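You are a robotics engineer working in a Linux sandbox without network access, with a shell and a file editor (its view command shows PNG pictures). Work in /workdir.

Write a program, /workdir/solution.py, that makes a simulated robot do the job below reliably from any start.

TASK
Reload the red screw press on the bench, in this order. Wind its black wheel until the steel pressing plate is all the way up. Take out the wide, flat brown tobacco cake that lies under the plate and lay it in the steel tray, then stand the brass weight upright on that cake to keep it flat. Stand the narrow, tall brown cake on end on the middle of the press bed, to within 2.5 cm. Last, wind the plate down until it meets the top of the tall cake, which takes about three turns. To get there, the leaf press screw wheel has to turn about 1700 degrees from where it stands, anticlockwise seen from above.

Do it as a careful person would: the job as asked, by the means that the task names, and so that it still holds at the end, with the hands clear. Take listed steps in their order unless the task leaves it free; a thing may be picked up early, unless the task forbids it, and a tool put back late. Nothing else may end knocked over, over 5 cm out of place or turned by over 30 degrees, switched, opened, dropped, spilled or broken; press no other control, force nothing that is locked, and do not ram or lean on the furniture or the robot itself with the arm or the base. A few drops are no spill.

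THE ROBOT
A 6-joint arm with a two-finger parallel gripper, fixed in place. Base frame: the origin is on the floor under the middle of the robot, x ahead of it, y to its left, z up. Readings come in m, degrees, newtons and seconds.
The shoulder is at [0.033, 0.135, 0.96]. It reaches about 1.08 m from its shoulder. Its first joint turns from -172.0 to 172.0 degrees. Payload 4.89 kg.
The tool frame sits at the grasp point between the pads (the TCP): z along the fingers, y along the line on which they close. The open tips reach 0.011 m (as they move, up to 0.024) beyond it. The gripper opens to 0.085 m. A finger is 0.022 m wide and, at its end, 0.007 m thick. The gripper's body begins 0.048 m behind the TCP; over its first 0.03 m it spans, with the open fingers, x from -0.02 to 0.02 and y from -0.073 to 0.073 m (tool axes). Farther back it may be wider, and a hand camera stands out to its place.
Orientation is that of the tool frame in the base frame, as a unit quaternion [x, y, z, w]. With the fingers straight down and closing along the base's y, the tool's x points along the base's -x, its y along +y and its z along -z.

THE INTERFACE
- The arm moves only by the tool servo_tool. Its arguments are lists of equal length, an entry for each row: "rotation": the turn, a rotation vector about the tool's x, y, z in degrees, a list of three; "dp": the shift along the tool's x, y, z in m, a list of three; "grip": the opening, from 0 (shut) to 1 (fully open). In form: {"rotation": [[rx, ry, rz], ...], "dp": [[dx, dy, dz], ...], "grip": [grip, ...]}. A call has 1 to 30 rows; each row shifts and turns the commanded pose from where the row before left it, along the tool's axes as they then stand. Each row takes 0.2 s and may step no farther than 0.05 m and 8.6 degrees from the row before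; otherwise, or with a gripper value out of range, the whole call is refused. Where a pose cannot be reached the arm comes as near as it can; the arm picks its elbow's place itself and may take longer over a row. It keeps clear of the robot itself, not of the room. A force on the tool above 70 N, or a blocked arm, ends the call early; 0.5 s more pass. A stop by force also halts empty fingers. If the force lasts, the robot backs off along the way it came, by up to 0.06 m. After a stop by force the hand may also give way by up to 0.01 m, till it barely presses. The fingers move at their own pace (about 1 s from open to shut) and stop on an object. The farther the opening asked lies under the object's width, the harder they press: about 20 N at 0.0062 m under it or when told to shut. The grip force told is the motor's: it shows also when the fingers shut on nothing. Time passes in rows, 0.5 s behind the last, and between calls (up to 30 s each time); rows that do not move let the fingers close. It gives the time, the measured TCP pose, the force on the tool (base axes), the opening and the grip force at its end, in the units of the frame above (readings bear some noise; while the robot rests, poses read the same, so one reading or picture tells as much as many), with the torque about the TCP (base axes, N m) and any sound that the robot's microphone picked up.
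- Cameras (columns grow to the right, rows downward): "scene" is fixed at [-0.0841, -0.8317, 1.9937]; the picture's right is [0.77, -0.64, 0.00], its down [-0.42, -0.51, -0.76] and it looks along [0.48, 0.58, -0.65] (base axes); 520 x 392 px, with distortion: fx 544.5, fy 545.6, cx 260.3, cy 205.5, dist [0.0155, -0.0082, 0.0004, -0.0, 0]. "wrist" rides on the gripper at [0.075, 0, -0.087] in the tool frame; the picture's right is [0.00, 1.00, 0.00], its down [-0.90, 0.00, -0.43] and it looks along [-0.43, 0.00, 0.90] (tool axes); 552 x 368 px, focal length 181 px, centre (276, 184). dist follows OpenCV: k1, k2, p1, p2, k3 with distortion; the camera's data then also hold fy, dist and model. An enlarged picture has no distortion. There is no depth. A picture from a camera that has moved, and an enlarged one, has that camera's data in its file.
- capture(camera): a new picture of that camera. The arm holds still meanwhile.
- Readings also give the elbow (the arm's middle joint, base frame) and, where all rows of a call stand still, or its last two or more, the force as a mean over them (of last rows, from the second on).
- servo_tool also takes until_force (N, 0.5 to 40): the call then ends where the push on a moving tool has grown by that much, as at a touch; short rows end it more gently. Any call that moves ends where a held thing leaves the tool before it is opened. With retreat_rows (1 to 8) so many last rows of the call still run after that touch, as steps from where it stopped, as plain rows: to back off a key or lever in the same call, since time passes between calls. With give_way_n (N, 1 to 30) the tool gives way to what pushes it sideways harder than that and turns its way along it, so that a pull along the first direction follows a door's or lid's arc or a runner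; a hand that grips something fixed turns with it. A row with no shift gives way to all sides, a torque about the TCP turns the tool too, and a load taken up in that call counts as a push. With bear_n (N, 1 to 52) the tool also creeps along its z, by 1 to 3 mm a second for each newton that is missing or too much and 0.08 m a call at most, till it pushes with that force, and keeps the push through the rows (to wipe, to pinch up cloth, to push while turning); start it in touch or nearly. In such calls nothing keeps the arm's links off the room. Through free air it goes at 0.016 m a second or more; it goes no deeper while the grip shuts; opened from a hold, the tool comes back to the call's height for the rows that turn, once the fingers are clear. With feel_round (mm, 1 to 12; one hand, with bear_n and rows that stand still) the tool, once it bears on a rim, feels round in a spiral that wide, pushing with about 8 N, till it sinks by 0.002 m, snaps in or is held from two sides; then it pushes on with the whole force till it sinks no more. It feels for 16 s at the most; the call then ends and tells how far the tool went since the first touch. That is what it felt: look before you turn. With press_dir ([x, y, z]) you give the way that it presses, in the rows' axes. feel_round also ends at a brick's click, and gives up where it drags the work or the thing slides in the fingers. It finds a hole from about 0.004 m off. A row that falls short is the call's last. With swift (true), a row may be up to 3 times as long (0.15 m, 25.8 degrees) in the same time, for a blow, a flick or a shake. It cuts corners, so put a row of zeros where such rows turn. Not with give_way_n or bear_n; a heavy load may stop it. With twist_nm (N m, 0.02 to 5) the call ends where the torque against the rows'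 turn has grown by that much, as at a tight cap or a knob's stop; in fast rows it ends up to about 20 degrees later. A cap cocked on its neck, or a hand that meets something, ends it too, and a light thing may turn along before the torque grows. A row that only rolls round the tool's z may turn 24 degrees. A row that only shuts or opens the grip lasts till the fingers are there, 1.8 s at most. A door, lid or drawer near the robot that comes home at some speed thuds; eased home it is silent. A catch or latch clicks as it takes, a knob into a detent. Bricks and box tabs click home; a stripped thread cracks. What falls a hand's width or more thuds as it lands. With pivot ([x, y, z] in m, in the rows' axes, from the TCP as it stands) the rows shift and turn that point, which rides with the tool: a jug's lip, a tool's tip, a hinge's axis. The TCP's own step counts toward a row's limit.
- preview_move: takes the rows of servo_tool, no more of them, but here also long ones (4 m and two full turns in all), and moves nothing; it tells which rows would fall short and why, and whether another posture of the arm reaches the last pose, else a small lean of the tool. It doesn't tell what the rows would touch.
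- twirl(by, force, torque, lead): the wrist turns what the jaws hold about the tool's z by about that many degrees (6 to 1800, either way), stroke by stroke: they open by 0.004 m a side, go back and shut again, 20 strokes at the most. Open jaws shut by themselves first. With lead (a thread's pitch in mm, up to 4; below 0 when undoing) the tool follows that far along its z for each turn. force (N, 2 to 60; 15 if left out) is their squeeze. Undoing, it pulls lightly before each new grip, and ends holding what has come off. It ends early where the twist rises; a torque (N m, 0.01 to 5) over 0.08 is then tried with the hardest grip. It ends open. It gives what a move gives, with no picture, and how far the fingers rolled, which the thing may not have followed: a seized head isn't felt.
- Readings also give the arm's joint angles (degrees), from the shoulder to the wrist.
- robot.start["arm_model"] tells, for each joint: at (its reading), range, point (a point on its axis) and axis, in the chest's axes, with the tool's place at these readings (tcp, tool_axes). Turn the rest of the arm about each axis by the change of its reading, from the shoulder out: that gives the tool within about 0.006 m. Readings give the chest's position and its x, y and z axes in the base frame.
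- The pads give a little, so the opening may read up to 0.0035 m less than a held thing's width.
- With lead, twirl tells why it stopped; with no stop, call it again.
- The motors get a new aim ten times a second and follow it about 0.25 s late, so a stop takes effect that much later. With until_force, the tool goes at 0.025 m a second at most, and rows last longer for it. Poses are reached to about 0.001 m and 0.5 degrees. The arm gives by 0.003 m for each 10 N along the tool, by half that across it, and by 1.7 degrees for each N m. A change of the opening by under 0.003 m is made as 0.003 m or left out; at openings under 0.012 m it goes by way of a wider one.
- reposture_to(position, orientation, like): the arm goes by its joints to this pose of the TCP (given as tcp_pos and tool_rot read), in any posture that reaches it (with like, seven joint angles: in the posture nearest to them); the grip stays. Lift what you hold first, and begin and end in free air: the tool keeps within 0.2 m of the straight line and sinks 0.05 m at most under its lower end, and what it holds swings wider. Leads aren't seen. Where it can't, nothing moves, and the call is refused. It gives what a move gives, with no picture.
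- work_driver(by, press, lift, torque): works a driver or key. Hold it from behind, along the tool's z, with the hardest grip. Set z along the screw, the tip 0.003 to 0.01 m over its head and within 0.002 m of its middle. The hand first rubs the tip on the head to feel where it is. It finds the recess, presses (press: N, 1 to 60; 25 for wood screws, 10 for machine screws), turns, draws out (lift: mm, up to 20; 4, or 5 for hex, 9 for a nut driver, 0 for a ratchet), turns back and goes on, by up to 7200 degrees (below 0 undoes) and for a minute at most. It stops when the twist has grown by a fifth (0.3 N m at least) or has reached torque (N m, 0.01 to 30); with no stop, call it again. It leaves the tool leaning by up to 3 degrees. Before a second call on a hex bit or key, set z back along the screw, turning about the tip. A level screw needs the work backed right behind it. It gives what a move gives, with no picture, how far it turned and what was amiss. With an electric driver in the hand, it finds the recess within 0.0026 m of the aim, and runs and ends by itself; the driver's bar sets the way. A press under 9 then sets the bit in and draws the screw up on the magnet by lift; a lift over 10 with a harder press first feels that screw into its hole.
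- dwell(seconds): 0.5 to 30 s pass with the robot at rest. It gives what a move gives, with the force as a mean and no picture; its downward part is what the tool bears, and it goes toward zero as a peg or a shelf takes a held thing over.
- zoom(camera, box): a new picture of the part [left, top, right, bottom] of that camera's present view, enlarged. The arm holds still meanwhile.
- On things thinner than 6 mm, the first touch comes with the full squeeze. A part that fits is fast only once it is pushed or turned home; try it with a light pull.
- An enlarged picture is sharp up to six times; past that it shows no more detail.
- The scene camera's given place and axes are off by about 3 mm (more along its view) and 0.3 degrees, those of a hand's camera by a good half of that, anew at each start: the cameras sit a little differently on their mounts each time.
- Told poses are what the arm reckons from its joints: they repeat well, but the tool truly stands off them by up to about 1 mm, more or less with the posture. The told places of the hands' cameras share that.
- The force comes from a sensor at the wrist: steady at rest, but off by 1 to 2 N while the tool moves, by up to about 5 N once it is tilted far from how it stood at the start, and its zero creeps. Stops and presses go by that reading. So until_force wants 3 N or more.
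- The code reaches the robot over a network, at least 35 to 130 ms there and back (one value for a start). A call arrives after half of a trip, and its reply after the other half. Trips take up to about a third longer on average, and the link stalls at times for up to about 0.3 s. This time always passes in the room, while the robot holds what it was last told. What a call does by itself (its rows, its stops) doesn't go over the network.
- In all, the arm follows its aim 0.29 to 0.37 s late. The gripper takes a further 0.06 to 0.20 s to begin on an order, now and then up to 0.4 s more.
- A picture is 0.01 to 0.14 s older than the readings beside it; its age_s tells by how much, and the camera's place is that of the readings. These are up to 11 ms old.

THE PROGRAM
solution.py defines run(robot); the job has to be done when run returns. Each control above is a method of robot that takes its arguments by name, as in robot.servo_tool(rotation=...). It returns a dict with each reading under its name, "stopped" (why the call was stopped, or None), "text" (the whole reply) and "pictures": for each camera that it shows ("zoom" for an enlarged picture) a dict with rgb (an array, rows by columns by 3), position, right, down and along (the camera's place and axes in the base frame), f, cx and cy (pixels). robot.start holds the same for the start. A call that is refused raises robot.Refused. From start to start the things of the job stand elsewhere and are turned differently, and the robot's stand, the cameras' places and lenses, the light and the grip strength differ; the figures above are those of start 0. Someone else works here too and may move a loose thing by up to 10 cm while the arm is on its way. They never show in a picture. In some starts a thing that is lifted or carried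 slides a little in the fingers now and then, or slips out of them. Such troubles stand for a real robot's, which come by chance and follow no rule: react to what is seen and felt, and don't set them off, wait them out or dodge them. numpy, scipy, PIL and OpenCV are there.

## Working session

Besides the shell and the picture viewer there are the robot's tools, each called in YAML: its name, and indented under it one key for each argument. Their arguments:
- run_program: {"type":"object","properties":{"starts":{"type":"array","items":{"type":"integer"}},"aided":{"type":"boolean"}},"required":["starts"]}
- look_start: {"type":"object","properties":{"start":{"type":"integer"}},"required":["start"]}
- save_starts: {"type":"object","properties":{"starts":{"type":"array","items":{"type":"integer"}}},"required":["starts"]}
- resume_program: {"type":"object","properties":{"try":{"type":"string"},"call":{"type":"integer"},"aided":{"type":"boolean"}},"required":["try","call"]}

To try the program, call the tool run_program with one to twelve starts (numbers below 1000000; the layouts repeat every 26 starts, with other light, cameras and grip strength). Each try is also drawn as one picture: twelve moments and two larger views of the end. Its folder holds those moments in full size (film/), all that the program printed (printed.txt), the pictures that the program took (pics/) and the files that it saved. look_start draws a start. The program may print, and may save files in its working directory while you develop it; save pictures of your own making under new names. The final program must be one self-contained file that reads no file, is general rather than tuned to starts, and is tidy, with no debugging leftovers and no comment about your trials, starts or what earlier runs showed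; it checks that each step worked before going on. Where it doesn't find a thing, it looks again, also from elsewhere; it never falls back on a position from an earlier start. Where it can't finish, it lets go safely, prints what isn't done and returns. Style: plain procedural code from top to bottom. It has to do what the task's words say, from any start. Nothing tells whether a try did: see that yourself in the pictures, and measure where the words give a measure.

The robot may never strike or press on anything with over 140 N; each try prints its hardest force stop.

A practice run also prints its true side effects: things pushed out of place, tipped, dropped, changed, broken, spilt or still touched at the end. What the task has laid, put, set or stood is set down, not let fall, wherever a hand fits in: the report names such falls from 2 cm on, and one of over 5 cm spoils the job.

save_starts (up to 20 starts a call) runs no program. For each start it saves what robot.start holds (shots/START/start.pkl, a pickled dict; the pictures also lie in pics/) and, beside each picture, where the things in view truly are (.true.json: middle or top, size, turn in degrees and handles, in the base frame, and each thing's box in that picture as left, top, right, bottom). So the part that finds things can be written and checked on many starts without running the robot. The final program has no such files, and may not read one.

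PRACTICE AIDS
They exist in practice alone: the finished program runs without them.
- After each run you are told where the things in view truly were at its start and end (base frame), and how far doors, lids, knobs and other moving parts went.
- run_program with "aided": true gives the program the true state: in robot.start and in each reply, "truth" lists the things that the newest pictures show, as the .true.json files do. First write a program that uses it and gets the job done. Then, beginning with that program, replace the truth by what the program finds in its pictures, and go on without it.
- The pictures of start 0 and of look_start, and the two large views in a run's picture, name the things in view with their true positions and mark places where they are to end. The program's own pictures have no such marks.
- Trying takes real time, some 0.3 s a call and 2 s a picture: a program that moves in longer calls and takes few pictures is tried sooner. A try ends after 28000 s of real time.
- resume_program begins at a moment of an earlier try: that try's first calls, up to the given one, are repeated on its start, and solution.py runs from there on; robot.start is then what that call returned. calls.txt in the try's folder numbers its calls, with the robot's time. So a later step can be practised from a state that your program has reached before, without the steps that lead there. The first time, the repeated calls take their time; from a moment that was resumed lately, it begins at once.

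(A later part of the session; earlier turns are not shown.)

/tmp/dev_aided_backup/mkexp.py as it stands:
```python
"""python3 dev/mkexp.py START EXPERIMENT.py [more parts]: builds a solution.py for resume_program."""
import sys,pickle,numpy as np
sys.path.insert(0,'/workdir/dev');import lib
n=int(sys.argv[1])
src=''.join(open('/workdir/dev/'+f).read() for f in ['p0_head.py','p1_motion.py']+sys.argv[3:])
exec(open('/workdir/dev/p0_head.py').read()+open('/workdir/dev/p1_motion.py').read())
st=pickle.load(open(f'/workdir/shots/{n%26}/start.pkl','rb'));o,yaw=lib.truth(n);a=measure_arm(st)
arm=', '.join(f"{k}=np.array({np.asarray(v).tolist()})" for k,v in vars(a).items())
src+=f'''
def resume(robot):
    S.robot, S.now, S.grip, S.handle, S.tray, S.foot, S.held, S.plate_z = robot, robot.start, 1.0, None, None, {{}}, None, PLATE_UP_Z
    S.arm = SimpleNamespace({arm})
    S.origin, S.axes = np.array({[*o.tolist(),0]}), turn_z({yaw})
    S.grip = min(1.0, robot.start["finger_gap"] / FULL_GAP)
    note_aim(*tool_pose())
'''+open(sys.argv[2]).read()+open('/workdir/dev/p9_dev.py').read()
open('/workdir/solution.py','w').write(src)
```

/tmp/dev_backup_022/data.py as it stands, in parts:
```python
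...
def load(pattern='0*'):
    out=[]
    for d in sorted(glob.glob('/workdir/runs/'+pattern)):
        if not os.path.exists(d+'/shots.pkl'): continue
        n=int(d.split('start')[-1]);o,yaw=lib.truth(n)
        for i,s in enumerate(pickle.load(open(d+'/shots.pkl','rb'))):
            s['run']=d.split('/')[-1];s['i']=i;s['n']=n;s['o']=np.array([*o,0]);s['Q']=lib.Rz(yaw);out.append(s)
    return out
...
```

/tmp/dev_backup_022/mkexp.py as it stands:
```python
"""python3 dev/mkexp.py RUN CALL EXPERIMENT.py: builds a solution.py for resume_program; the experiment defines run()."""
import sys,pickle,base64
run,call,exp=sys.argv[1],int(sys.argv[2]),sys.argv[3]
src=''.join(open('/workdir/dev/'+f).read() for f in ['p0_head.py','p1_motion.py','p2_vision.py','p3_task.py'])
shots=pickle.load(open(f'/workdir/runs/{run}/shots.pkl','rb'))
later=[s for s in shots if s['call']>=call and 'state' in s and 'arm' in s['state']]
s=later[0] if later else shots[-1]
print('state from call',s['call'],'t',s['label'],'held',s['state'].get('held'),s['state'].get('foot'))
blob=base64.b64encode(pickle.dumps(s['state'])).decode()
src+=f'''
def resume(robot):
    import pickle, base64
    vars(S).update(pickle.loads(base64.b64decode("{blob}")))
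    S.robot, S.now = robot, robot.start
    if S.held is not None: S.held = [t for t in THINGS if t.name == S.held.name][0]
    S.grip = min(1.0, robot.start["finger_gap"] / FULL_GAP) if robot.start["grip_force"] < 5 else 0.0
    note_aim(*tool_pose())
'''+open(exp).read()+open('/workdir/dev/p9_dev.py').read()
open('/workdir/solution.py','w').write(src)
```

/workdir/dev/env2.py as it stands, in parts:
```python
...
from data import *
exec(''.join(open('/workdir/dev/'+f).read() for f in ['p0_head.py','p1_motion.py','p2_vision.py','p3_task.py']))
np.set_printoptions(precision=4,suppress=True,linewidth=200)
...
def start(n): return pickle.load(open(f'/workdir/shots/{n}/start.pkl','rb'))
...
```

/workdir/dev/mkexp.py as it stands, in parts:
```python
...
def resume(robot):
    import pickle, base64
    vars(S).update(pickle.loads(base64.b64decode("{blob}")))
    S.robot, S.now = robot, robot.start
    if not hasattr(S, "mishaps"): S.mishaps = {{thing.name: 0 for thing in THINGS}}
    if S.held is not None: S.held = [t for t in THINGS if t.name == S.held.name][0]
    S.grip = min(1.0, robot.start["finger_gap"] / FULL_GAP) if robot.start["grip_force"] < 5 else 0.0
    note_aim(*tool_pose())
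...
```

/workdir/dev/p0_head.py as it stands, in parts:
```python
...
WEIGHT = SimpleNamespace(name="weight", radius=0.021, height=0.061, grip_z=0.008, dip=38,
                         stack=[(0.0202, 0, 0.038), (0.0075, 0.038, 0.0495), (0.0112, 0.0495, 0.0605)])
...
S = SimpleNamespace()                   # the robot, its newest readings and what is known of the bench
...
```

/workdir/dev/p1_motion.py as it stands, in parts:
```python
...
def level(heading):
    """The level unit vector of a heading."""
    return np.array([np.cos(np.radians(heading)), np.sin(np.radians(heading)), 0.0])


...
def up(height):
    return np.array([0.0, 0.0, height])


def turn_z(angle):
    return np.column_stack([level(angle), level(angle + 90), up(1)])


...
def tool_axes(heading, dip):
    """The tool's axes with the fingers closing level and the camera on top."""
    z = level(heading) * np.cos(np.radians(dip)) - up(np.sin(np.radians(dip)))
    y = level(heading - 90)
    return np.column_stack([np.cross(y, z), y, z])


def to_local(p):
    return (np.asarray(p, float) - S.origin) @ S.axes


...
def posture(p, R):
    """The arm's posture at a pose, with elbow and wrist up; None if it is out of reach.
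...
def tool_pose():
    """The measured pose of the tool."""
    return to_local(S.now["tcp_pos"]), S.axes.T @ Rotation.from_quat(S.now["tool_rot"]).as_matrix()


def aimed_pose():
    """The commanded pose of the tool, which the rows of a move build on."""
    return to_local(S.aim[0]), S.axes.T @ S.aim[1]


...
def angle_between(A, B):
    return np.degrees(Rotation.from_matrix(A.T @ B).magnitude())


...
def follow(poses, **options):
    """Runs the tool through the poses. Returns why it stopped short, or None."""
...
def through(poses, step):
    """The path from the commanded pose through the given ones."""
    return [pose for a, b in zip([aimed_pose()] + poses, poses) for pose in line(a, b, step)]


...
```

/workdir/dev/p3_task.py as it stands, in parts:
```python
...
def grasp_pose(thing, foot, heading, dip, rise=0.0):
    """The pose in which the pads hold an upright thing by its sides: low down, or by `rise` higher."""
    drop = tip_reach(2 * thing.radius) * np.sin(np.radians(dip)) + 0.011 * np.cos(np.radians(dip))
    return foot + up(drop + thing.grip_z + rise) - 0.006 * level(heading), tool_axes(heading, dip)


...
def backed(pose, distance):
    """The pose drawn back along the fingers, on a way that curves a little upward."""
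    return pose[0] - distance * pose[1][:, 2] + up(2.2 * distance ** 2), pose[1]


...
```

```bash
cd /workdir && cat > dev/x10.py <<'EOF'

def show(tag):
    p, R = tool_pose(); a, A = aimed_pose()
    f = posture(a, A)
    print(tag, "err", (p - a) * 1000, "ang %.1f" % angle_between(R, A), "joints", np.round(S.now["joint_angles"] if "joint_angles" in S.now else 0, 1), "model", None if f is None else f[0].round(1), "t", S.now["time_s"])

def preview(poses):
    path = [aimed_pose()] + poses
    steps = list(zip(path, path[1:]))
    r = S.robot.preview_move(dp=[((p1 - p0) @ R0).tolist() for (p0, R0), (p1, _) in steps],
            rotation=[Rotation.from_matrix(R0.T @ R1).as_rotvec(degrees=True).tolist() for (_, R0), (_, R1) in steps],
            grip=[S.grip] * len(steps))
    print("PREVIEW", r["text"], {k: v for k, v in r.items() if k not in ("text", "truth")})

def run(robot):
    resume(robot)
    print(robot.start.keys())
    print(S.arm)
    print(robot.start["text"])
    print("root", to_local(S.arm.root))
    show("start")
    foot = S.foot["weight"]
    for h in (-30, -20, -10, 0, 4, 10, 20, 30, 40):
        g = grasp_pose(WEIGHT, foot, h, 38)
        print("heading", h, posture(*g)[0].round(1), posture(*backed(g, 0.09))[0].round(1))
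        preview([backed(g, 0.09), backed(g, 0.05), g])
    g = grasp_pose(WEIGHT, foot, 4, 38)
    follow(through([backed(g, 0.09)], 0.04)); show("backed"); print(S.now["text"])
    follow(through([backed(g, 0.05)], 0.02)); show("backed5"); print(S.now["text"])
    follow([aimed_pose()]); show("backed5"); print(S.now["text"])
EOF
python3 dev/mkexp.py 027_start75 82 dev/x10.py
```

```text
state from call 82 t 0.0 held None {'tall cake': array([-0.21938505,  0.02098308,  0.82      ]), 'weight': array([-0.22871432, -0.13030402,  0.82      ]), 'flat cake': array([-0.04736117, -0.26975868,  0.824     ])}
```

resume_program:
  try: "027_start75"
  call: 82
  aided: true

```text
start 75: the program ran to its end; ended at 167 s after 12 calls; force stops 0; side effects: weight is still touched; picture: runs/028_start75/film.png
truly, at the start (base frame, m): leaf press screw wheel middle [0.282, -0.789, 1.119], turned to 1700.0 degrees (shut 0.0, open 2240.0); parts tray top [0.01, -0.75, 0.824], turned 90.0 degrees; test weight middle [0.15, -0.55, 0.851], turned 0.0 degrees; pressed tobacco cake middle [0.3, -0.56, 0.842], turned 0.0 degrees
truly, at the end (base frame, m): leaf press screw wheel middle [0.271, -0.78, 1.119], turned to 0.0 degrees (shut 0.0, open 2240.0); pressed tobacco cake middle [0.009, -0.734, 0.836], turned -2.0 degrees; parts tray top [0.01, -0.75, 0.824], turned 90.0 degrees; test weight middle [0.099, -0.511, 0.851], turned 9.0 degrees; pressed tobacco cake middle [0.3, -0.56, 0.842], turned 0.0 degrees; leaf press bed top [0.28, -0.78, 0.85], turned 180.0 degrees; gloves drawer middle [0.2, -0.645, 0.701], slid to 0.0 (shut 0.0, open 0.348); parts tray middle [0.01, -0.75, 0.835], turned 90.0 degrees; leaf press platen middle [0.28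, -0.78, 0.94], slid to 0.0 (shut 0.0, open 0.056); tied leaf stack middle [0.52, -0.54, 0.832], turned 174.0 degrees
truly, parts that move: leaf press screw wheel turns from 0 (shut) to 2240 (open) degrees: 1700 at the start, -0 to 1700 on the way, 0 at the end; leaf press platen slides from 0 (shut) to 56 (open) mm: 42.5 at the start, 0 to 42.5 on the way, 0 at the end; gloves drawer slides from 0 (shut) to 348 (open) mm: 0 at the start, 0 to 0 on the way, 0 at the end; leaf conditioner door turns from 0 (shut) to 110 (open) degrees: 0 at the start, 0 to 0 on the way, 0 at the end; tags drawer slides from 0 (shut) to 348 (open) mm: 0 at the start, 0 to 0 on the way, 0 at the end
```

```bash
cd /workdir && cat runs/028_start75/log.txt | cut -c1-700
```

```text
dict_keys(['stopped', 'text', 'time_s', 'tcp_pos', 'tool_rot', 'contact_force', 'ft_torque', 'finger_gap', 'grip_force', 'joint angles', 'elbow', 'chest position', 'chest axes', '1.53 times; it has an f, cx and cy of its own', 'truth', 'pictures', 'arm_model'])
namespace(root=array([0.0601, 0.    , 0.96  ]), side=array([0.    , 0.138 , 0.138 , 0.007 , 0.007 , 0.134 , 0.1338]), limits=array([[-170.,  170.],
       [ -95.,  112.],
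       [   0.,    0.],
       [   2.,  164.],
       [ -66.,  273.],
       [-170.,  170.],
       [-175.,  175.]]), upper=np.float64(0.42501769606050604), fore=np.float64(0.39201475737528046), wrist=np.float64(0.09998346), hand=np.float64(0.24206910999999998))
1.53 times; it has an f, cx and cy of its own
root [-0.78   -0.2184  0.96  ]
start err [ 0. -0.  0.] ang 0.0 joints 0 model [-108.     1.8    0.   125.5   -4.   -68.7  -17.7] t 162.2
heading -30 [ -82.    26.4    0.   107.2   -1.  -118.8   25.4] [ -75.    16.4    0.   109.1  -12.1 -123.6   31.3]
PREVIEW every row is in reach {'stopped': None, 'every row is in reach': '', 'pictures': {}}
heading -20 [ -86.4   22.5    0.   112.6    4.6 -108.2   14.9] [ -81.3    9.9    0.   116.3   -5.4 -112.    18.4]
PREVIEW every row is in reach {'stopped': None, 'every row is in reach': '', 'pictures': {}}
heading -10 [-91.6  19.7   0.  116.4   7.8 -96.4   5. ] [-89.6   4.7   0.  121.8  -2.  -98.    6.3]
PREVIEW every row is in reach {'stopped': None, 'every row is in reach': '', 'pictures': {}}
heading 0 [-97.2  18.3   0.  118.5   8.6 -84.   -4.7] [-99.2   1.7   0.  125.   -1.7 -82.5  -5.9]
PREVIEW every row is in reach {'stopped': None, 'every row is in reach': '', 'pictures': {}}
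heading 4 [-99.5  18.1   0.  118.9   8.2 -79.1  -8.6] [-103.2    1.3    0.   125.5   -2.5  -76.3  -11. ]
PREVIEW every row is in reach {'stopped': None, 'every row is in reach': '', 'pictures': {}}
heading 10 [-102.9   18.4    0.   118.8    6.9  -71.9  -14.8] [-108.9    1.7    0.   125.6   -4.5  -67.4  -19. ]
PREVIEW every row is in reach {'stopped': None, 'every row is in reach': '', 'pictures': {}}
heading 20 [-107.8   20.2    0.   117.2    2.6  -60.9  -25.8] [-116.9    5.1    0.   123.6  -10.3  -54.7  -33.6]
PREVIEW would fall short: row 1 (row 1: the arm would meet the robot's body; short by 0.004 m and 3.0 degrees; another posture of the arm reaches the last pose) {'stopped': None, 'would fall short': "row 1 (row 1: the arm would meet the robot's body; short by 0.004 m and 3.0 degrees; another posture of the arm reaches the last pose)", 'pictures': {}}
heading 30 [-111.8   23.6    0.   113.8   -4.5  -51.5  -38.4] [-122.4   11.     0.   119.4  -19.2  -45.6  -50. ]
PREVIEW would fall short: row 1, 2, 3 (row 1: the arm would meet the robot's body; short by 0.018 m and 13.0 degrees; no clear posture reaches the last pose from here; it does with the tool turned by [-12.0, 0.0, -8.0] degrees about the base axes) {'stopped': None, 'would fall short': "row 1, 2, 3 (row 1: the arm would meet the robot's body; short by 0.018 m and 13.0 degrees; no clear posture reaches the last pose from here; it does with the tool turned by [-12.0, 0.0, -8.0] degrees about the base axes)", 'pictures': {}}
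heading 40 [-114.6   28.2    0.   109.   -14.3  -44.5  -52.8] [-125.4   18.2    0.   113.5  -30.7  -40.2  -67.5]
PREVIEW would fall short: row 1, 2, 3 (row 1: the arm would meet the robot's body; short by 0.03 m and 22.0 degrees; no clear posture reaches the last pose from here; it does with the tool turned by [-6.0, 7.0, -12.0] degrees about the base axes) {'stopped': None, 'would fall short': "row 1, 2, 3 (row 1: the arm would meet the robot's body; short by 0.03 m and 22.0 degrees; no clear posture reaches the last pose from here; it does with the tool turned by [-6.0, 7.0, -12.0] degrees about the base axes)", 'pictures': {}}
backed err [-0.1454 -0.2681  0.2136] ang 0.2 joints 0 model [-103.2    1.3    0.   125.5   -2.5  -76.3  -11. ] t 164.3
time_s: 164.3
tcp_pos: [0.1452, -0.4739, 0.9237]
tool_rot: [0.658, -0.613, 0.321, 0.298]
contact_force: [0.0, -0.5, -1.0]
ft_torque: [-0.1, -0.05, 0.06]
finger_gap: 0.085
grip_force: 0.1
joint angles: [-103.2, 1.3, 0.0, 125.5, -2.6, -76.4, -10.8]
elbow: [0.0648, -0.0111, 1.3851]
joints allow a turn about the tool's z of: [180.0, -160.0]
chest position: [0.0001, 0.0, 0.96]
chest axes: [[1.0, 0.0, 0.0], [0.0, 1.0, 0.0], [0.0, 0.0, 1.0]]
      truth weight [-0.2748 -0.1863  0.851 ] -> [-0.2687 -0.1823  0.851 ] tilt 0 yaw 9.0 tcp [-0.2751 -0.1355  0.8935]
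backed5 err [-1.0862 -2.0352  6.96  ] ang 1.7 joints 0 model [-101.4    9.4    0.   123.3    3.7  -77.7   -9.8] t 165.7
time_s: 165.7
tcp_pos: [0.1458, -0.5044, 0.8935]
tool_rot: [0.66, -0.609, 0.313, 0.31]
contact_force: [-3.0, 4.3, 22.2]
ft_torque: [-0.09, 1.01, -0.13]
finger_gap: 0.0866
grip_force: 1.2
joint angles: [-100.6, 8.6, 0.0, 123.1, 3.2, -79.7, -10.2]
elbow: [0.0551, -0.0641, 1.3798]
joints allow a turn about the tool's z of: [180.0, -160.0]
chest position: [-0.0, 0.0004, 0.96]
chest axes: [[1.0, 0.0, 0.0001], [0.0, 1.0, -0.0005], [-0.0001, 0.0005, 1.0]]
backed5 err [-1.0857 -1.9352  6.86  ] ang 1.9 joints 0 model [-101.4    9.4    0.   123.3    3.7  -77.7   -9.8] t 166.6
time_s: 166.6
tcp_pos: [0.1459, -0.5044, 0.8934]
tool_rot: [0.661, -0.608, 0.312, 0.311]
contact_force: [-3.3, 4.3, 21.8]
mean force: [-3.15, 4.3, 21.91]
ft_torque: [-0.12, 0.97, -0.09]
finger_gap: 0.0866
grip_force: 1.2
joint angles: [-100.5, 8.6, 0.0, 123.1, 3.2, -79.9, -10.3]
elbow: [0.0551, -0.0641, 1.3798]
joints allow a turn about the tool's z of: [180.0, -160.0]
chest position: [-0.0, 0.0004, 0.96]
chest axes: [[1.0, 0.0, 0.0002], [0.0, 1.0, -0.0005], [-0.0002, 0.0005, 1.0]]
```

```bash
cd /workdir && cat > dev/x10.py <<'EOF'

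def preview(poses):
    path = [aimed_pose()] + poses
    steps = list(zip(path, path[1:]))
    r = S.robot.preview_move(dp=[((p1 - p0) @ R0).tolist() for (p0, R0), (p1, _) in steps],
            rotation=[Rotation.from_matrix(R0.T @ R1).as_rotvec(degrees=True).tolist() for (_, R0), (_, R1) in steps],
            grip=[S.grip] * len(steps))
    return r

def run(robot):
    resume(robot)
    root = to_local(S.arm.root)
    import re
    for reach, z, dip, aside in [(0.4, 0.92, 38, 0), (0.47, 0.92, 38, 0), (0.55, 0.86, 38, 0), (0.7, 0.86, 38, 0), (0.8, 0.86, 20, 0), (0.46, 1.29, 20, 0), (0.55, 1.29, 20, 0), (0.45, 1.0, 48, 0), (0.45, 1.15, 48, 0), (0.4, 1.25, 48, 0), (0.6, 1.16, 20, 0),(0.47, 0.92, 38, 25), (0.47, 0.92, 38, -25)]:
        for way in (-1, 1):
            def pose(b):
                return np.r_[(root + reach * level(b))[:2], z], tool_axes(b + aside, dip)
            bs = np.r_[20, 12, 10 - 1.5 * np.arange(28)] if way < 0 else np.r_[20, 50, 80, 110, 140, 170, 190 + 4 * np.arange(18)]
            poses = [pose(b) for b in bs]
            r = preview(poses)
            m = re.search(r"row (\d+)", r.get("would fall short", ""))
            if m:
                k = int(m.group(1)) - 1
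                f = posture(*poses[k])
                print(reach, z, dip, aside, "first short row", k, None if f is None else f[0].round(1), r["would fall short"].split("(")[1][:90])
            else:
                f = posture(*poses[-1])
                print(reach, z, dip, aside, "all ok to", None if f is None else f[0].round(1))
EOF
python3 dev/mkexp.py 027_start75 82 dev/x10.py
```

```text
state from call 82 t 0.0 held None {'tall cake': array([-0.21938505,  0.02098308,  0.82      ]), 'weight': array([-0.22871432, -0.13030402,  0.82      ]), 'flat cake': array([-0.04736117, -0.26975868,  0.824     ])}
```

resume_program:
  try: "027_start75"
  call: 82
  aided: true

```text
start 75: the program ran to its end; ended at 165 s after 26 calls; force stops 0; side effects: none; picture: runs/029_start75/film.png
truly, at the start (base frame, m): leaf press screw wheel middle [0.282, -0.789, 1.119], turned to 1700.0 degrees (shut 0.0, open 2240.0); parts tray top [0.01, -0.75, 0.824], turned 90.0 degrees; test weight middle [0.15, -0.55, 0.851], turned 0.0 degrees; pressed tobacco cake middle [0.3, -0.56, 0.842], turned 0.0 degrees
truly, at the end (base frame, m): leaf press screw wheel middle [0.271, -0.78, 1.119], turned to 0.0 degrees (shut 0.0, open 2240.0); pressed tobacco cake middle [0.009, -0.734, 0.836], turned -2.0 degrees; parts tray top [0.01, -0.75, 0.824], turned 90.0 degrees; test weight middle [0.095, -0.505, 0.851], turned 5.0 degrees; pressed tobacco cake middle [0.3, -0.56, 0.842], turned 0.0 degrees; leaf press bed top [0.28, -0.78, 0.85], turned 180.0 degrees; gloves drawer middle [0.2, -0.645, 0.701], slid to 0.0 (shut 0.0, open 0.348); parts tray middle [0.01, -0.75, 0.835], turned 90.0 degrees; leaf press platen middle [0.28, -0.78, 0.94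], slid to 0.0 (shut 0.0, open 0.056); tied leaf stack middle [0.52, -0.54, 0.832], turned 174.0 degrees
truly, parts that move: leaf press screw wheel turns from 0 (shut) to 2240 (open) degrees: 1700 at the start, 0 to 1700 on the way, 0 at the end; gloves drawer slides from 0 (shut) to 348 (open) mm: 0 at the start, 0 to 0 on the way, 0 at the end; leaf press platen slides from 0 (shut) to 56 (open) mm: 0 at the start, 0 to 0 on the way, 0 at the end
```

```bash
cd /workdir && cat runs/029_start75/log.txt | cut -c1-300; ls runs/029_start75/film | head -20
```

```text
0.4 0.92 38 0 first short row 0 [-109.5  -10.7    0.   138.2   -8.   -59.7  -27.2] row 1: the arm would meet the robot's body; short by 0.082 m and 7.0 degrees; no clear pos
0.4 0.92 38 0 first short row 0 [-109.5  -10.7    0.   138.2   -8.   -59.7  -27.2] row 1: the arm would meet the robot's body; short by 0.082 m and 7.0 degrees; no clear pos
0.47 0.92 38 0 first short row 4 [-111.4    0.3    0.   127.6   -3.7  -67.8  -18.6] row 5: the arm would meet the robot's body; short by 0.008 m and 1.0 degrees; no clear pos
0.47 0.92 38 0 first short row 18 [119.6   0.3   0.  127.6  -3.7 -67.8 -18.6] row 19: the arm would meet the robot's body; short by 0.036 m and 4.0 degrees; no clear po
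0.55 0.86 38 0 first short row 9 [-112.1   17.     0.   118.8    5.7  -72.9  -13.9] row 10: the arm would meet the robot's body; short by 0.014 m and 1.0 degrees; no clear po
0.55 0.86 38 0 first short row 18 [126.4  17.    0.  118.8   5.7 -72.9 -13.9] row 19: the arm would meet the robot's body; short by 0.004 m and 0.0 degrees; no clear po
0.7 0.86 38 0 first short row 15 [-114.4   33.6    0.    91.9   -3.5  -78.    -9.5] row 16: the arm would meet the robot's body; short by 0.021 m and 2.0 degrees; no clear po
0.7 0.86 38 0 first short row 17 [129.1  33.6   0.   91.9  -3.5 -78.   -9.5] row 18: the arm would meet the robot's body; short by 0.049 m and 4.0 degrees; no clear po
0.8 0.86 20 0 first short row 19 [-118.7   41.7    0.    86.3   17.4  -77.3   -4.7] row 20: the arm would meet the robot's body; short by 0.021 m and 1.0 degrees; another pos
0.8 0.86 20 0 first short row 16 [126.8  41.7   0.   86.3  17.4 -77.3  -4.7] row 17: the arm would meet the robot's body; short by 0.03 m and 2.0 degrees; no clear pos
0.46 1.29 20 0 first short row 0 [-104.9  -20.2    0.    94.6  -39.6  -57.2  -13.6] row 1: the arm would meet the robot's body; short by 0.273 m and 15.0 degrees; no clear po
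0.46 1.29 20 0 first short row 0 [-104.9  -20.2    0.    94.6  -39.6  -57.2  -13.6] row 1: the arm would meet the robot's body; short by 0.273 m and 15.0 degrees; another pos
0.55 1.29 20 0 first short row 2 [-104.2   -7.1    0.    84.7  -34.2  -67.    -8.9] row 3: the arm would meet the robot's body; short by 0.01 m and 1.0 degrees; no clear post
0.55 1.29 20 0 first short row 12 [ 99.8  -7.1   0.   84.7 -34.2 -67.   -8.9] row 13: the arm would meet the robot's body; short by 0.029 m and 3.0 degrees; another pos
0.45 1.0 48 0 first short row 6 [-113.4   -4.4    0.   115.5  -30.3  -71.9  -21.3] row 7: the arm would meet the robot's body; short by 0.006 m and 1.0 degrees; no clear pos
0.45 1.0 48 0 first short row 14 [104.6  -4.4   0.  115.5 -30.3 -71.9 -21.3] row 15: the arm would meet the robot's body; short by 0.007 m and 1.0 degrees; no clear po
0.45 1.15 48 0 first short row 6 [-113.4   -7.9    0.    96.3  -53.1  -71.9  -21.3] row 7: the arm would meet the robot's body; short by 0.012 m and 1.0 degrees; no clear pos
0.45 1.15 48 0 first short row 12 [ 96.6  -7.9   0.   96.3 -53.1 -71.9 -21.3] row 13: the arm would meet the robot's body; short by 0.014 m and 2.0 degrees; another pos
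0.4 1.25 48 0 first short row 0 None row 1: the arm would meet the robot's body; short by 0.036 m and 2.0 degrees; no clear pos
0.4 1.25 48 0 first short row 0 None row 1: the arm would meet the robot's body; short by 0.036 m and 2.0 degrees; another post
0.6 1.16 20 0 first short row 12 [-115.8   -0.7    0.    97.9  -14.1  -70.2   -7.5] row 13: the arm would meet the robot's body; short by 0.012 m and 1.0 degrees; no clear po
0.6 1.16 20 0 first short row 15 [115.2  -0.7   0.   97.9 -14.1 -70.2  -7.5] row 16: the arm would meet the robot's body; short by 0.026 m and 3.0 degrees; another pos
0.47 0.92 38 25 first short row 1 [-118.7   10.2    0.   122.   -20.3  -44.   -54.1] row 2: the arm would meet the robot's body; short by 0.036 m and 4.0 degrees; another post
0.47 0.92 38 25 first short row 23 [127.3  10.2   0.  122.  -20.3 -44.  -54.1] row 24: the arm would meet the robot's body; short by 0.022 m and 3.0 degrees; no clear po
0.47 0.92 38 -25 first short row 19 [-115.8    3.8    0.   123.5   -1.6 -101.3    9. ] row 20: the arm would meet the robot's body; short by 0.009 m and 1.0 degrees; no clear po
0.47 0.92 38 -25 first short row 15 [ 125.7    3.8    0.   123.5   -1.6 -101.3    9. ] row 16: the arm would meet the robot's body; short by 0.027 m and 3.0 degrees; no clear po
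00_162s.png
01_162s.png
02_162s.png
03_162s.png
04_162s.png
05_162s.png
06_165s.png
07_165s.png
08_165s.png
09_165s.png
10_165s.png
11_165s.png
```

View /workdir/runs/029_start75/film.png

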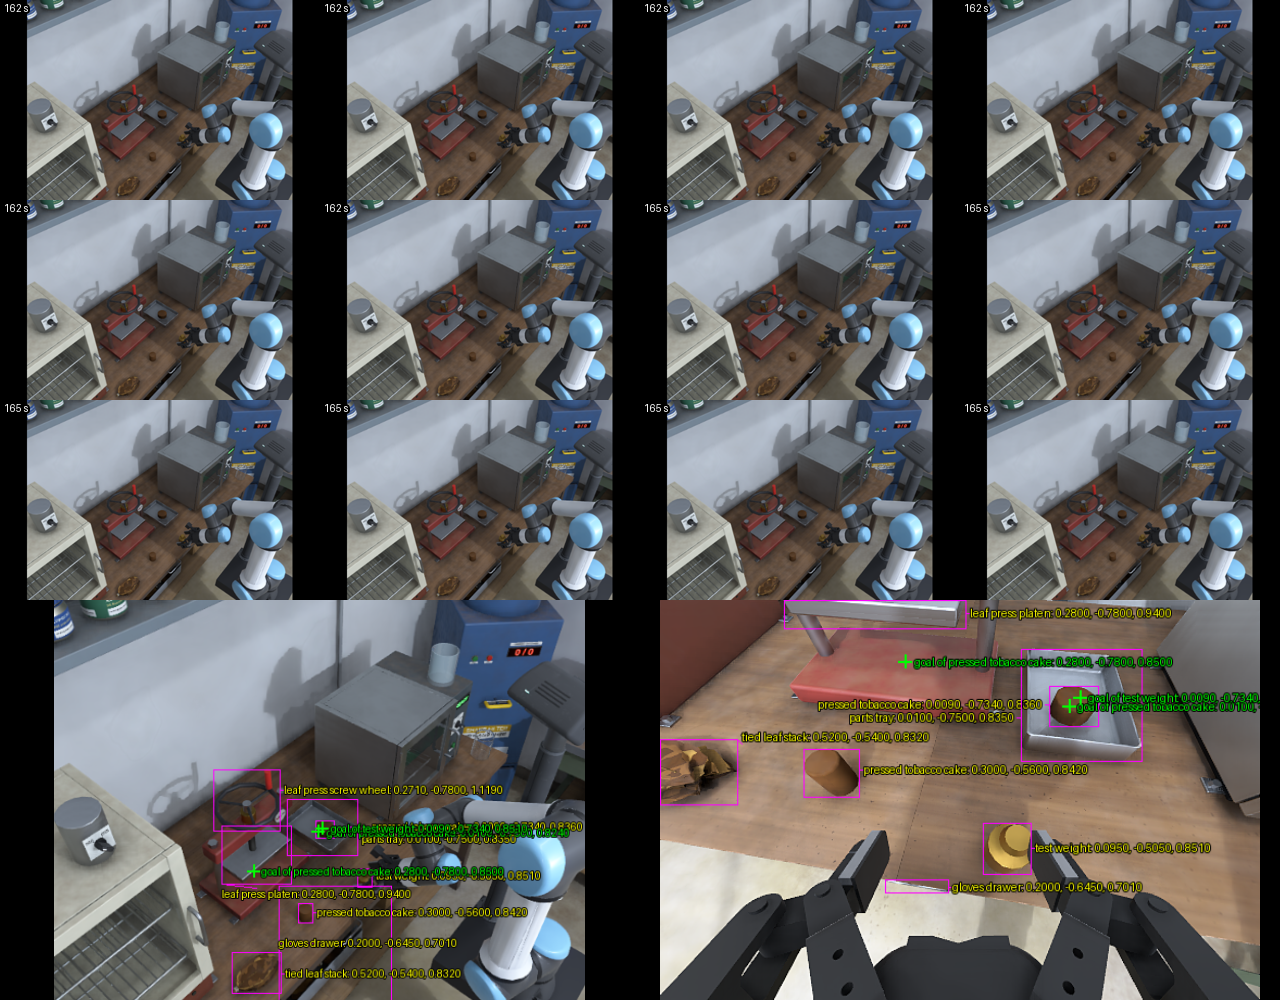

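```bash
cd /workdir && cat > dev/x10.py <<'EOF'

def preview(poses):
    path = [aimed_pose()] + poses
    steps = list(zip(path, path[1:]))
    r = S.robot.preview_move(dp=[((p1 - p0) @ R0).tolist() for (p0, R0), (p1, _) in steps],
            rotation=[Rotation.from_matrix(R0.T @ R1).as_rotvec(degrees=True).tolist() for (_, R0), (_, R1) in steps],
            grip=[S.grip] * len(steps))
    return r

def run(robot):
    resume(robot)
    root = to_local(S.arm.root)
    import re, pickle
    rng = np.random.default_rng(0)
    data = []
    while len(data) < 260:
        reach, z, dip, aside = rng.uniform(0.36, 0.85), rng.uniform(0.84, 1.32), rng.uniform(10, 65), rng.uniform(-35, 35)
        def pose(b):
            return np.r_[(root + reach * level(b))[:2], z], tool_axes(b + aside, dip)
        f = posture(*pose(60))
        if f is None: continue
        off = f[0][0] - 60
        way = -1 if len(data) < 200 else 1
        j1s = np.r_[-50, -50, -70, -80 - 2.0 * np.arange(26)] if way < 0 else np.r_[-50, -50, -20, 10, 40, 60, 70 + 3.0 * np.arange(23)]
        poses = [pose(j - off) for j in j1s]
        p0, R0 = aimed_pose()
        poses[0] = (root + turn_z(50) @ (p0 - root), turn_z(50) @ R0)
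        r = preview(poses)
        m = re.search(r"row (\d+)", r.get("would fall short", ""))
        k = int(m.group(1)) - 1 if m else None
        data.append((reach, z, dip, aside, off, way, j1s, k, r.get("would fall short", "")))
    pickle.dump((data, vars(S)["origin"], S.axes), open("mast.pkl", "wb"))
    g = grasp_pose(WEIGHT, np.array([-0.275, -0.1855, 0.82]), 4, 38)
    g = backed(g, 0.09); g = g[0] + up(0.04), g[1]
    follow(through([g], 0.04)); print(S.now["text"]); print(tool_pose()[0] - g[0], posture(*g)[0])
    g = g[0] + [0, -0.04, 0], g[1]
    follow(through([g], 0.04)); print(S.now["text"]); print(tool_pose()[0] - g[0], posture(*g)[0])
    follow([g]); print(S.now["text"]); print(tool_pose()[0] - g[0])
    g = g[0] + [0, 0.12, 0], g[1]
    follow(through([g], 0.04)); print(S.now["text"]); print(tool_pose()[0] - g[0], posture(*g)[0])
EOF
python3 dev/mkexp.py 027_start75 82 dev/x10.py
```

```text
state from call 82 t 0.0 held None {'tall cake': array([-0.21938505,  0.02098308,  0.82      ]), 'weight': array([-0.22871432, -0.13030402,  0.82      ]), 'flat cake': array([-0.04736117, -0.26975868,  0.824     ])}
```

resume_program:
  try: "027_start75"
  call: 82
  aided: false

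```text
start 75: the program ran to its end; ended at 198 s after 264 calls; force stops 0; side effects: none; picture: runs/030_start75/film.png
truly, at the start (base frame, m): leaf press screw wheel middle [0.282, -0.789, 1.119], turned to 1700.0 degrees (shut 0.0, open 2240.0); parts tray top [0.01, -0.75, 0.824], turned 90.0 degrees; test weight middle [0.15, -0.55, 0.851], turned 0.0 degrees; pressed tobacco cake middle [0.3, -0.56, 0.842], turned 0.0 degrees
truly, at the end (base frame, m): leaf press screw wheel middle [0.271, -0.78, 1.119], turned to 0.0 degrees (shut 0.0, open 2240.0); pressed tobacco cake middle [0.009, -0.734, 0.836], turned -2.0 degrees; parts tray top [0.01, -0.75, 0.824], turned 90.0 degrees; test weight middle [0.095, -0.505, 0.851], turned 5.0 degrees; pressed tobacco cake middle [0.3, -0.56, 0.842], turned 0.0 degrees; leaf press bed top [0.28, -0.78, 0.85], turned 180.0 degrees; gloves drawer middle [0.2, -0.645, 0.701], slid to 0.0 (shut 0.0, open 0.348); tied leaf stack middle [0.52, -0.54, 0.832], turned 174.0 degrees; leaf press platen middle [0.28, -0.78, 0.94], slid to 0.0 (shut 0.0, open 0.056); parts tray middle [0.01, -0.75, 0.835], turned 90.0 degrees
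truly, parts that move: leaf press screw wheel turns from 0 (shut) to 2240 (open) degrees: 1700 at the start, 0 to 1700 on the way, 0 at the end; gloves drawer slides from 0 (shut) to 348 (open) mm: 0 at the start, 0 to 0 on the way, 0 at the end; leaf press platen slides from 0 (shut) to 56 (open) mm: 0 at the start, 0 to 0 on the way, 0 at the end
```

```bash
cd /workdir && cat runs/030_start75/log.txt | cut -c1-300
```

```text
time_s: 194.7
tcp_pos: [0.1287, -0.4649, 0.9316]
tool_rot: [0.681, -0.587, 0.332, 0.286]
contact_force: [0.2, -0.9, -0.8]
ft_torque: [-0.02, -0.02, 0.04]
finger_gap: 0.085
grip_force: 0.1
joint angles: [-110.3, -0.8, 0.0, 126.7, -5.9, -67.7, -18.7]
elbow: [0.069, 0.0029, 1.3851]
out of reach, approached as far as the arm can: row 1 (row 1: the arm would meet the robot's body; short by 0.022 m and 1.0 degrees)
joints allow a turn about the tool's z of: [190.0, -150.0]
chest position: [0.0001, 0.0, 0.96]
chest axes: [[1.0, 0.0, 0.0], [0.0, 1.0, 0.0], [0.0, 0.0, 1.0]]
[ 0.037   0.0385 -0.0319] [-120.4618  -10.1571    0.      129.7169  -14.0075  -63.2898  -23.1488]
time_s: 195.7
tcp_pos: [0.1288, -0.4649, 0.9314]
tool_rot: [0.681, -0.587, 0.332, 0.286]
contact_force: [0.2, -0.7, -0.8]
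ft_torque: [-0.04, -0.03, 0.05]
finger_gap: 0.085
grip_force: 0.0
joint angles: [-110.3, -0.8, 0.0, 126.7, -5.9, -67.8, -18.7]
elbow: [0.069, 0.0029, 1.3851]
out of reach, approached as far as the arm can: row 1 (row 1: the arm would meet the robot's body; short by 0.02 m and 0.0 degrees)
joints allow a turn about the tool's z of: [190.0, -150.0]
chest position: [0.0001, 0.0, 0.96]
chest axes: [[1.0, 0.0, 0.0], [0.0, 1.0, 0.0], [0.0, 0.0, 1.0]]
[ 0.037   0.0786 -0.0321] [-129.9093   -8.8317    0.      129.4869  -16.8176  -56.6588  -30.9316]
time_s: 196.6
tcp_pos: [0.1288, -0.4649, 0.9314]
tool_rot: [0.681, -0.587, 0.332, 0.286]
contact_force: [0.2, -0.7, -0.8]
mean force: [0.13, -0.76, -0.74]
ft_torque: [-0.04, -0.03, 0.04]
finger_gap: 0.085
grip_force: 0.0
joint angles: [-110.3, -0.8, 0.0, 126.7, -5.9, -67.8, -18.7]
elbow: [0.069, 0.0029, 1.3851]
joints allow a turn about the tool's z of: [190.0, -150.0]
chest position: [0.0001, 0.0, 0.96]
chest axes: [[1.0, 0.0, 0.0], [0.0, 1.0, 0.0], [0.0, 0.0, 1.0]]
[ 0.037   0.0786 -0.0321]
time_s: 198.2
tcp_pos: [0.2485, -0.4558, 0.9318]
tool_rot: [0.681, -0.587, 0.331, 0.286]
contact_force: [-0.2, -0.3, -0.6]
ft_torque: [-0.09, -0.04, 0.11]
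finger_gap: 0.085
grip_force: 0.1
joint angles: [-84.5, 3.0, 0.0, 122.0, -3.1, -87.8, -1.8]
elbow: [0.0689, -0.0209, 1.3842]
joints allow a turn about the tool's z of: [170.0, -170.0]
chest position: [0.0001, 0.0, 0.96]
chest axes: [[1.0, 0.0001, 0.0], [-0.0001, 1.0, 0.0], [0.0, 0.0, 1.0]]
[ 0.0286  0.0783 -0.0317] [-99.6475  -8.4052   0.     127.4052  -9.8367 -79.0384  -8.7036]
```

```bash
cd /workdir && cat dev/env2.py; cat > dev/t_mast.py <<'EOF'
import pickle, numpy as np
src=''.join(open('/workdir/dev/'+f).read() for f in ['p0_head.py','p1_motion.py'])
exec(src)
np.set_printoptions(precision=3, suppress=True, linewidth=200)
shots=pickle.load(open('/workdir/runs/027_start75/shots.pkl','rb'))
vars(S).update([s for s in shots if s['call']>=82][0]['state'])
data,o,A=pickle.load(open('/workdir/runs/030_start75/mast.pkl','rb'))
root=to_local(S.arm.root)
rows=[]
for reach,z,dip,aside,off,way,j1s,k,txt in data:
    b=60; f=posture(np.r_[(root + reach * level(b))[:2], z], tool_axes(b + aside, dip))
    rows.append((way,f[0][1],f[0][1]+f[0][3],f[0][4],f[0][5],reach,z,dip,np.nan if k is None else j1s[k], -1 if k is None else k, txt.split('(')[1][7:40] if k is not None else ''))
rows.sort(key=lambda r:(r[0],r[1]))
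for r in rows: print("%d j2 %.0f fore %.0f j5 %.0f j6 %.0f reach %.2f z %.2f dip %.0f  lim %.0f k %d %s"%r[:10+1] if r[9]<3 else "%d j2 %.0f fore %.0f j5 %.0f j6 %.0f reach %.2f z %.2f dip %.0f  lim %.0f"%r[:9]) if (r[0]>0 and r[8]<100) or (r[0]<0 and r[8]>-110) else None
import matplotlib; matplotlib.use('Agg'); import matplotlib.pyplot as plt
fig,ax=plt.subplots(1,2,figsize=(14,6))
for w,a in zip((-1,1),ax):
    R=np.array([r[:10] for r in rows if r[0]==w and r[9]>=3])
    sc=a.scatter(R[:,1],R[:,8],c=R[:,2],cmap='jet'); plt.colorbar(sc); a.grid()
plt.savefig('/tmp/mast.png')
EOF
python3 dev/t_mast.py
```

```text
import sys,time;sys.path.insert(0,'/workdir/dev')
from data import *
exec(''.join(open('/workdir/dev/'+f).read() for f in ['p0_head.py','p1_motion.py','p2_vision.py','p3_task.py']))
np.set_printoptions(precision=4,suppress=True,linewidth=200)
def log(*a): pass
log_tray=log_plate=log_handle=log_tipped=log
def log_sight(t,b): S.last=b
def start(n): return pickle.load(open(f'/workdir/shots/{n}/start.pkl','rb'))
def pic(s): q=dict(s['pic']);q['rgb']=rgb(s);return q
def draw(view,parts,im=None,col=(0,255,0)):
    im=view.picture['rgb'].copy() if im is None else im
    for p in parts: cv2.polylines(im,[np.round(np.clip(silhouette(view,p),-2e3,2e3)*16).astype(np.int32)],True,col,1,cv2.LINE_AA,4)
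    return im
def restore(s):
    import copy
    vars(S).update(copy.deepcopy(s['state']))
    if getattr(S,'held',None) is not None: S.held=[t for t in THINGS if t.name==S.held.name][0]
    S.now=dict(finger_gap=s['gap'])
-1 j2 -26 fore 74 j5 -48 j6 -74 reach 0.39 z 1.24 dip 31  lim -106
-1 j2 -21 fore 93 j5 -45 j6 -47 reach 0.41 z 1.14 dip 33  lim -108
-1 j2 -19 fore 109 j5 -23 j6 -67 reach 0.40 z 1.01 dip 39  lim -108
-1 j2 -17 fore 111 j5 -10 j6 -89 reach 0.42 z 1.02 dip 31  lim -108
-1 j2 -16 fore 83 j5 -46 j6 -83 reach 0.43 z 1.19 dip 39  lim -108
-1 j2 -14 fore 85 j5 -55 j6 -78 reach 0.40 z 1.16 dip 49  lim -108
-1 j2 -14 fore 115 j5 -19 j6 -62 reach 0.41 z 0.98 dip 38  lim -108
-1 j2 -14 fore 82 j5 -54 j6 -106 reach 0.38 z 1.19 dip 44  lim -108
-1 j2 -14 fore 106 j5 -52 j6 -21 reach 0.42 z 1.15 dip 20  lim -108
-1 j2 -14 fore 103 j5 -33 j6 -77 reach 0.42 z 1.04 dip 44  lim -108
-1 j2 -12 fore 117 j5 5 j6 -87 reach 0.47 z 1.01 dip 22  lim -108
-1 j2 -12 fore 79 j5 -29 j6 -123 reach 0.46 z 1.29 dip 15  lim -108
-1 j2 -12 fore 80 j5 -42 j6 -31 reach 0.49 z 1.29 dip 16  lim -108
-1 j2 -10 fore 116 j5 -24 j6 -61 reach 0.42 z 0.98 dip 42  lim -108
-1 j2 -8 fore 116 j5 -33 j6 -81 reach 0.37 z 0.95 dip 58  lim -108
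-1 j2 -5 fore 132 j5 -21 j6 -55 reach 0.37 z 0.90 dip 47  lim -108
-1 j2 -5 fore 80 j5 -37 j6 -55 reach 0.55 z 1.27 dip 22  lim -108
-1 j2 -1 fore 75 j5 -60 j6 -36 reach 0.52 z 1.32 dip 25  lim -102
-1 j2 -1 fore 152 j5 32 j6 -62 reach 0.40 z 0.84 dip 26  lim -50 k 1 the arm would meet the robot's bo
-1 j2 1 fore 140 j5 8 j6 -93 reach 0.40 z 0.85 dip 42  lim -108
-1 j2 6 fore 155 j5 -23 j6 -23 reach 0.37 z 0.93 dip 23  lim -50 k 1 the arm would meet the robot's bo
-1 j2 8 fore 69 j5 -60 j6 -80 reach 0.58 z 1.30 dip 37  lim -108
1 j2 -25 fore 101 j5 -5 j6 -104 reach 0.41 z 1.11 dip 15  lim 40
1 j2 -24 fore 78 j5 -44 j6 -102 reach 0.36 z 1.22 dip 31  lim 40
1 j2 -20 fore 69 j5 -47 j6 -115 reach 0.38 z 1.32 dip 23  lim 40
1 j2 -19 fore 83 j5 -59 j6 -38 reach 0.42 z 1.23 dip 29  lim 60
1 j2 -16 fore 132 j5 27 j6 -101 reach 0.39 z 0.95 dip 15  lim -20 k 2 the arm would meet the robot's bo
1 j2 -14 fore 76 j5 -29 j6 -107 reach 0.48 z 1.31 dip 14  lim 76
1 j2 -13 fore 93 j5 -9 j6 -109 reach 0.50 z 1.21 dip 11  lim 79
1 j2 -13 fore 78 j5 -43 j6 -66 reach 0.49 z 1.26 dip 28  lim 82
1 j2 -12 fore 112 j5 -23 j6 -86 reach 0.40 z 0.99 dip 45  lim 85
1 j2 -11 fore 91 j5 -56 j6 -69 reach 0.41 z 1.12 dip 52  lim 85
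1 j2 -10 fore 117 j5 -0 j6 -120 reach 0.42 z 1.02 dip 23  lim 91Traceback (most recent call last):
  File "/workdir/dev/t_mast.py", line 15, in <module>
    import matplotlib; matplotlib.use('Agg'); import matplotlib.pyplot as plt
    ^^^^^^^^^^^^^^^^^
ModuleNotFoundError: No module named 'matplotlib'
```

```bash
cd /workdir && sed -i '/^import matplotlib/,$d' dev/t_mast.py && cat >> dev/t_mast.py <<'EOF'
print()
for w in (-1,1):
    R=np.array([r[:10] for r in rows if r[0]==w and r[9]>=3])
    for lo in range(-30,70,5):
        m=(R[:,1]>=lo)&(R[:,1]<lo+5)
        if m.any(): print(w,lo,np.sort(R[m,8]))
print([r[1:10] for r in rows if r[9]==-1][:5])
EOF
python3 dev/t_mast.py | tail -45 | cut -c1-200
```

```text
-1 j2 8 fore 69 j5 -60 j6 -80 reach 0.58 z 1.30 dip 37  lim -108
1 j2 -25 fore 101 j5 -5 j6 -104 reach 0.41 z 1.11 dip 15  lim 40
1 j2 -24 fore 78 j5 -44 j6 -102 reach 0.36 z 1.22 dip 31  lim 40
1 j2 -20 fore 69 j5 -47 j6 -115 reach 0.38 z 1.32 dip 23  lim 40
1 j2 -19 fore 83 j5 -59 j6 -38 reach 0.42 z 1.23 dip 29  lim 60
1 j2 -16 fore 132 j5 27 j6 -101 reach 0.39 z 0.95 dip 15  lim -20 k 2 the arm would meet the robot's bo
1 j2 -14 fore 76 j5 -29 j6 -107 reach 0.48 z 1.31 dip 14  lim 76
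1 j2 -13 fore 93 j5 -9 j6 -109 reach 0.50 z 1.21 dip 11  lim 79
1 j2 -13 fore 78 j5 -43 j6 -66 reach 0.49 z 1.26 dip 28  lim 82
1 j2 -12 fore 112 j5 -23 j6 -86 reach 0.40 z 0.99 dip 45  lim 85
1 j2 -11 fore 91 j5 -56 j6 -69 reach 0.41 z 1.12 dip 52  lim 85
1 j2 -10 fore 117 j5 -0 j6 -120 reach 0.42 z 1.02 dip 23  lim 91

-1 -30 [-110. -106.]
-1 -25 [-114. -110. -108.]
-1 -20 [-108. -108. -108.]
-1 -15 [-110. -108. -108. -108. -108. -108. -108. -108. -108.]
-1 -10 [-116. -114. -112. -110. -108. -108.]
-1 -5 [-116. -116. -116. -116. -116. -116. -116. -116. -116. -116. -116. -116. -116. -114. -108. -108. -102.]
-1 0 [-116. -116. -116. -116. -116. -116. -116. -116. -116. -110. -108.]
-1 5 [-116. -116. -116. -116. -116. -116. -116. -116. -116. -116. -116. -116. -116. -116. -116. -116. -108.]
-1 10 [-116. -116. -116. -116. -116. -116. -116. -116. -116. -116. -116. -116. -114. -114. -114. -112. -112. -112.]
-1 15 [-112. -112. -112. -112. -110. -110. -110. -110. -110. -110. -110.]
-1 20 [-112. -110. -110. -110. -110. -110. -110. -110. -110. -110. -110. -110. -110. -110. -110. -110. -110. -110. -110. -110.]
-1 25 [-112. -112. -112. -112. -112. -112. -112. -112. -112. -112. -112. -112. -112. -112. -112. -112. -112. -112. -110. -110. -110.]
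-1 30 [-114. -114. -114. -114. -114. -114. -114. -114. -114. -114. -114. -114. -114. -114. -114. -114. -114. -114. -112. -112. -112. -112. -112.]
-1 35 [-116. -116. -116. -116. -116. -116. -116. -116. -116. -116. -114. -114. -114.]
-1 40 [-120. -120. -120. -120. -120. -118. -118. -118. -118. -118.]
-1 45 [-126. -126. -126. -124. -122.]
1 -25 [40. 40.]
1 -20 [40. 60.]
1 -15 [76. 79. 82. 85. 85.]
1 -10 [ 91. 100. 100. 100. 103.]
1 -5 [112. 115. 115. 115.]
1 0 [118. 118. 124. 124. 124. 124.]
1 5 [124. 124. 124. 127. 127. 127.]
1 10 [127. 127. 127.]
1 15 [127. 127. 127. 127. 127.]
1 20 [127. 127. 127. 127.]
1 25 [127. 127. 127. 127.]
1 30 [127. 127. 127. 127.]
1 35 [127. 127. 127. 127.]
1 40 [127. 127. 127. 127.]
1 50 [127.]
[(np.float64(-38.788286747465804), np.float64(82.10360964007458), np.float64(-26.474910213895363), np.float64(-53.43755160742384), 0.3908187942429359, 1.1884228146123728, 14.827233771771773, nan, -1),
```

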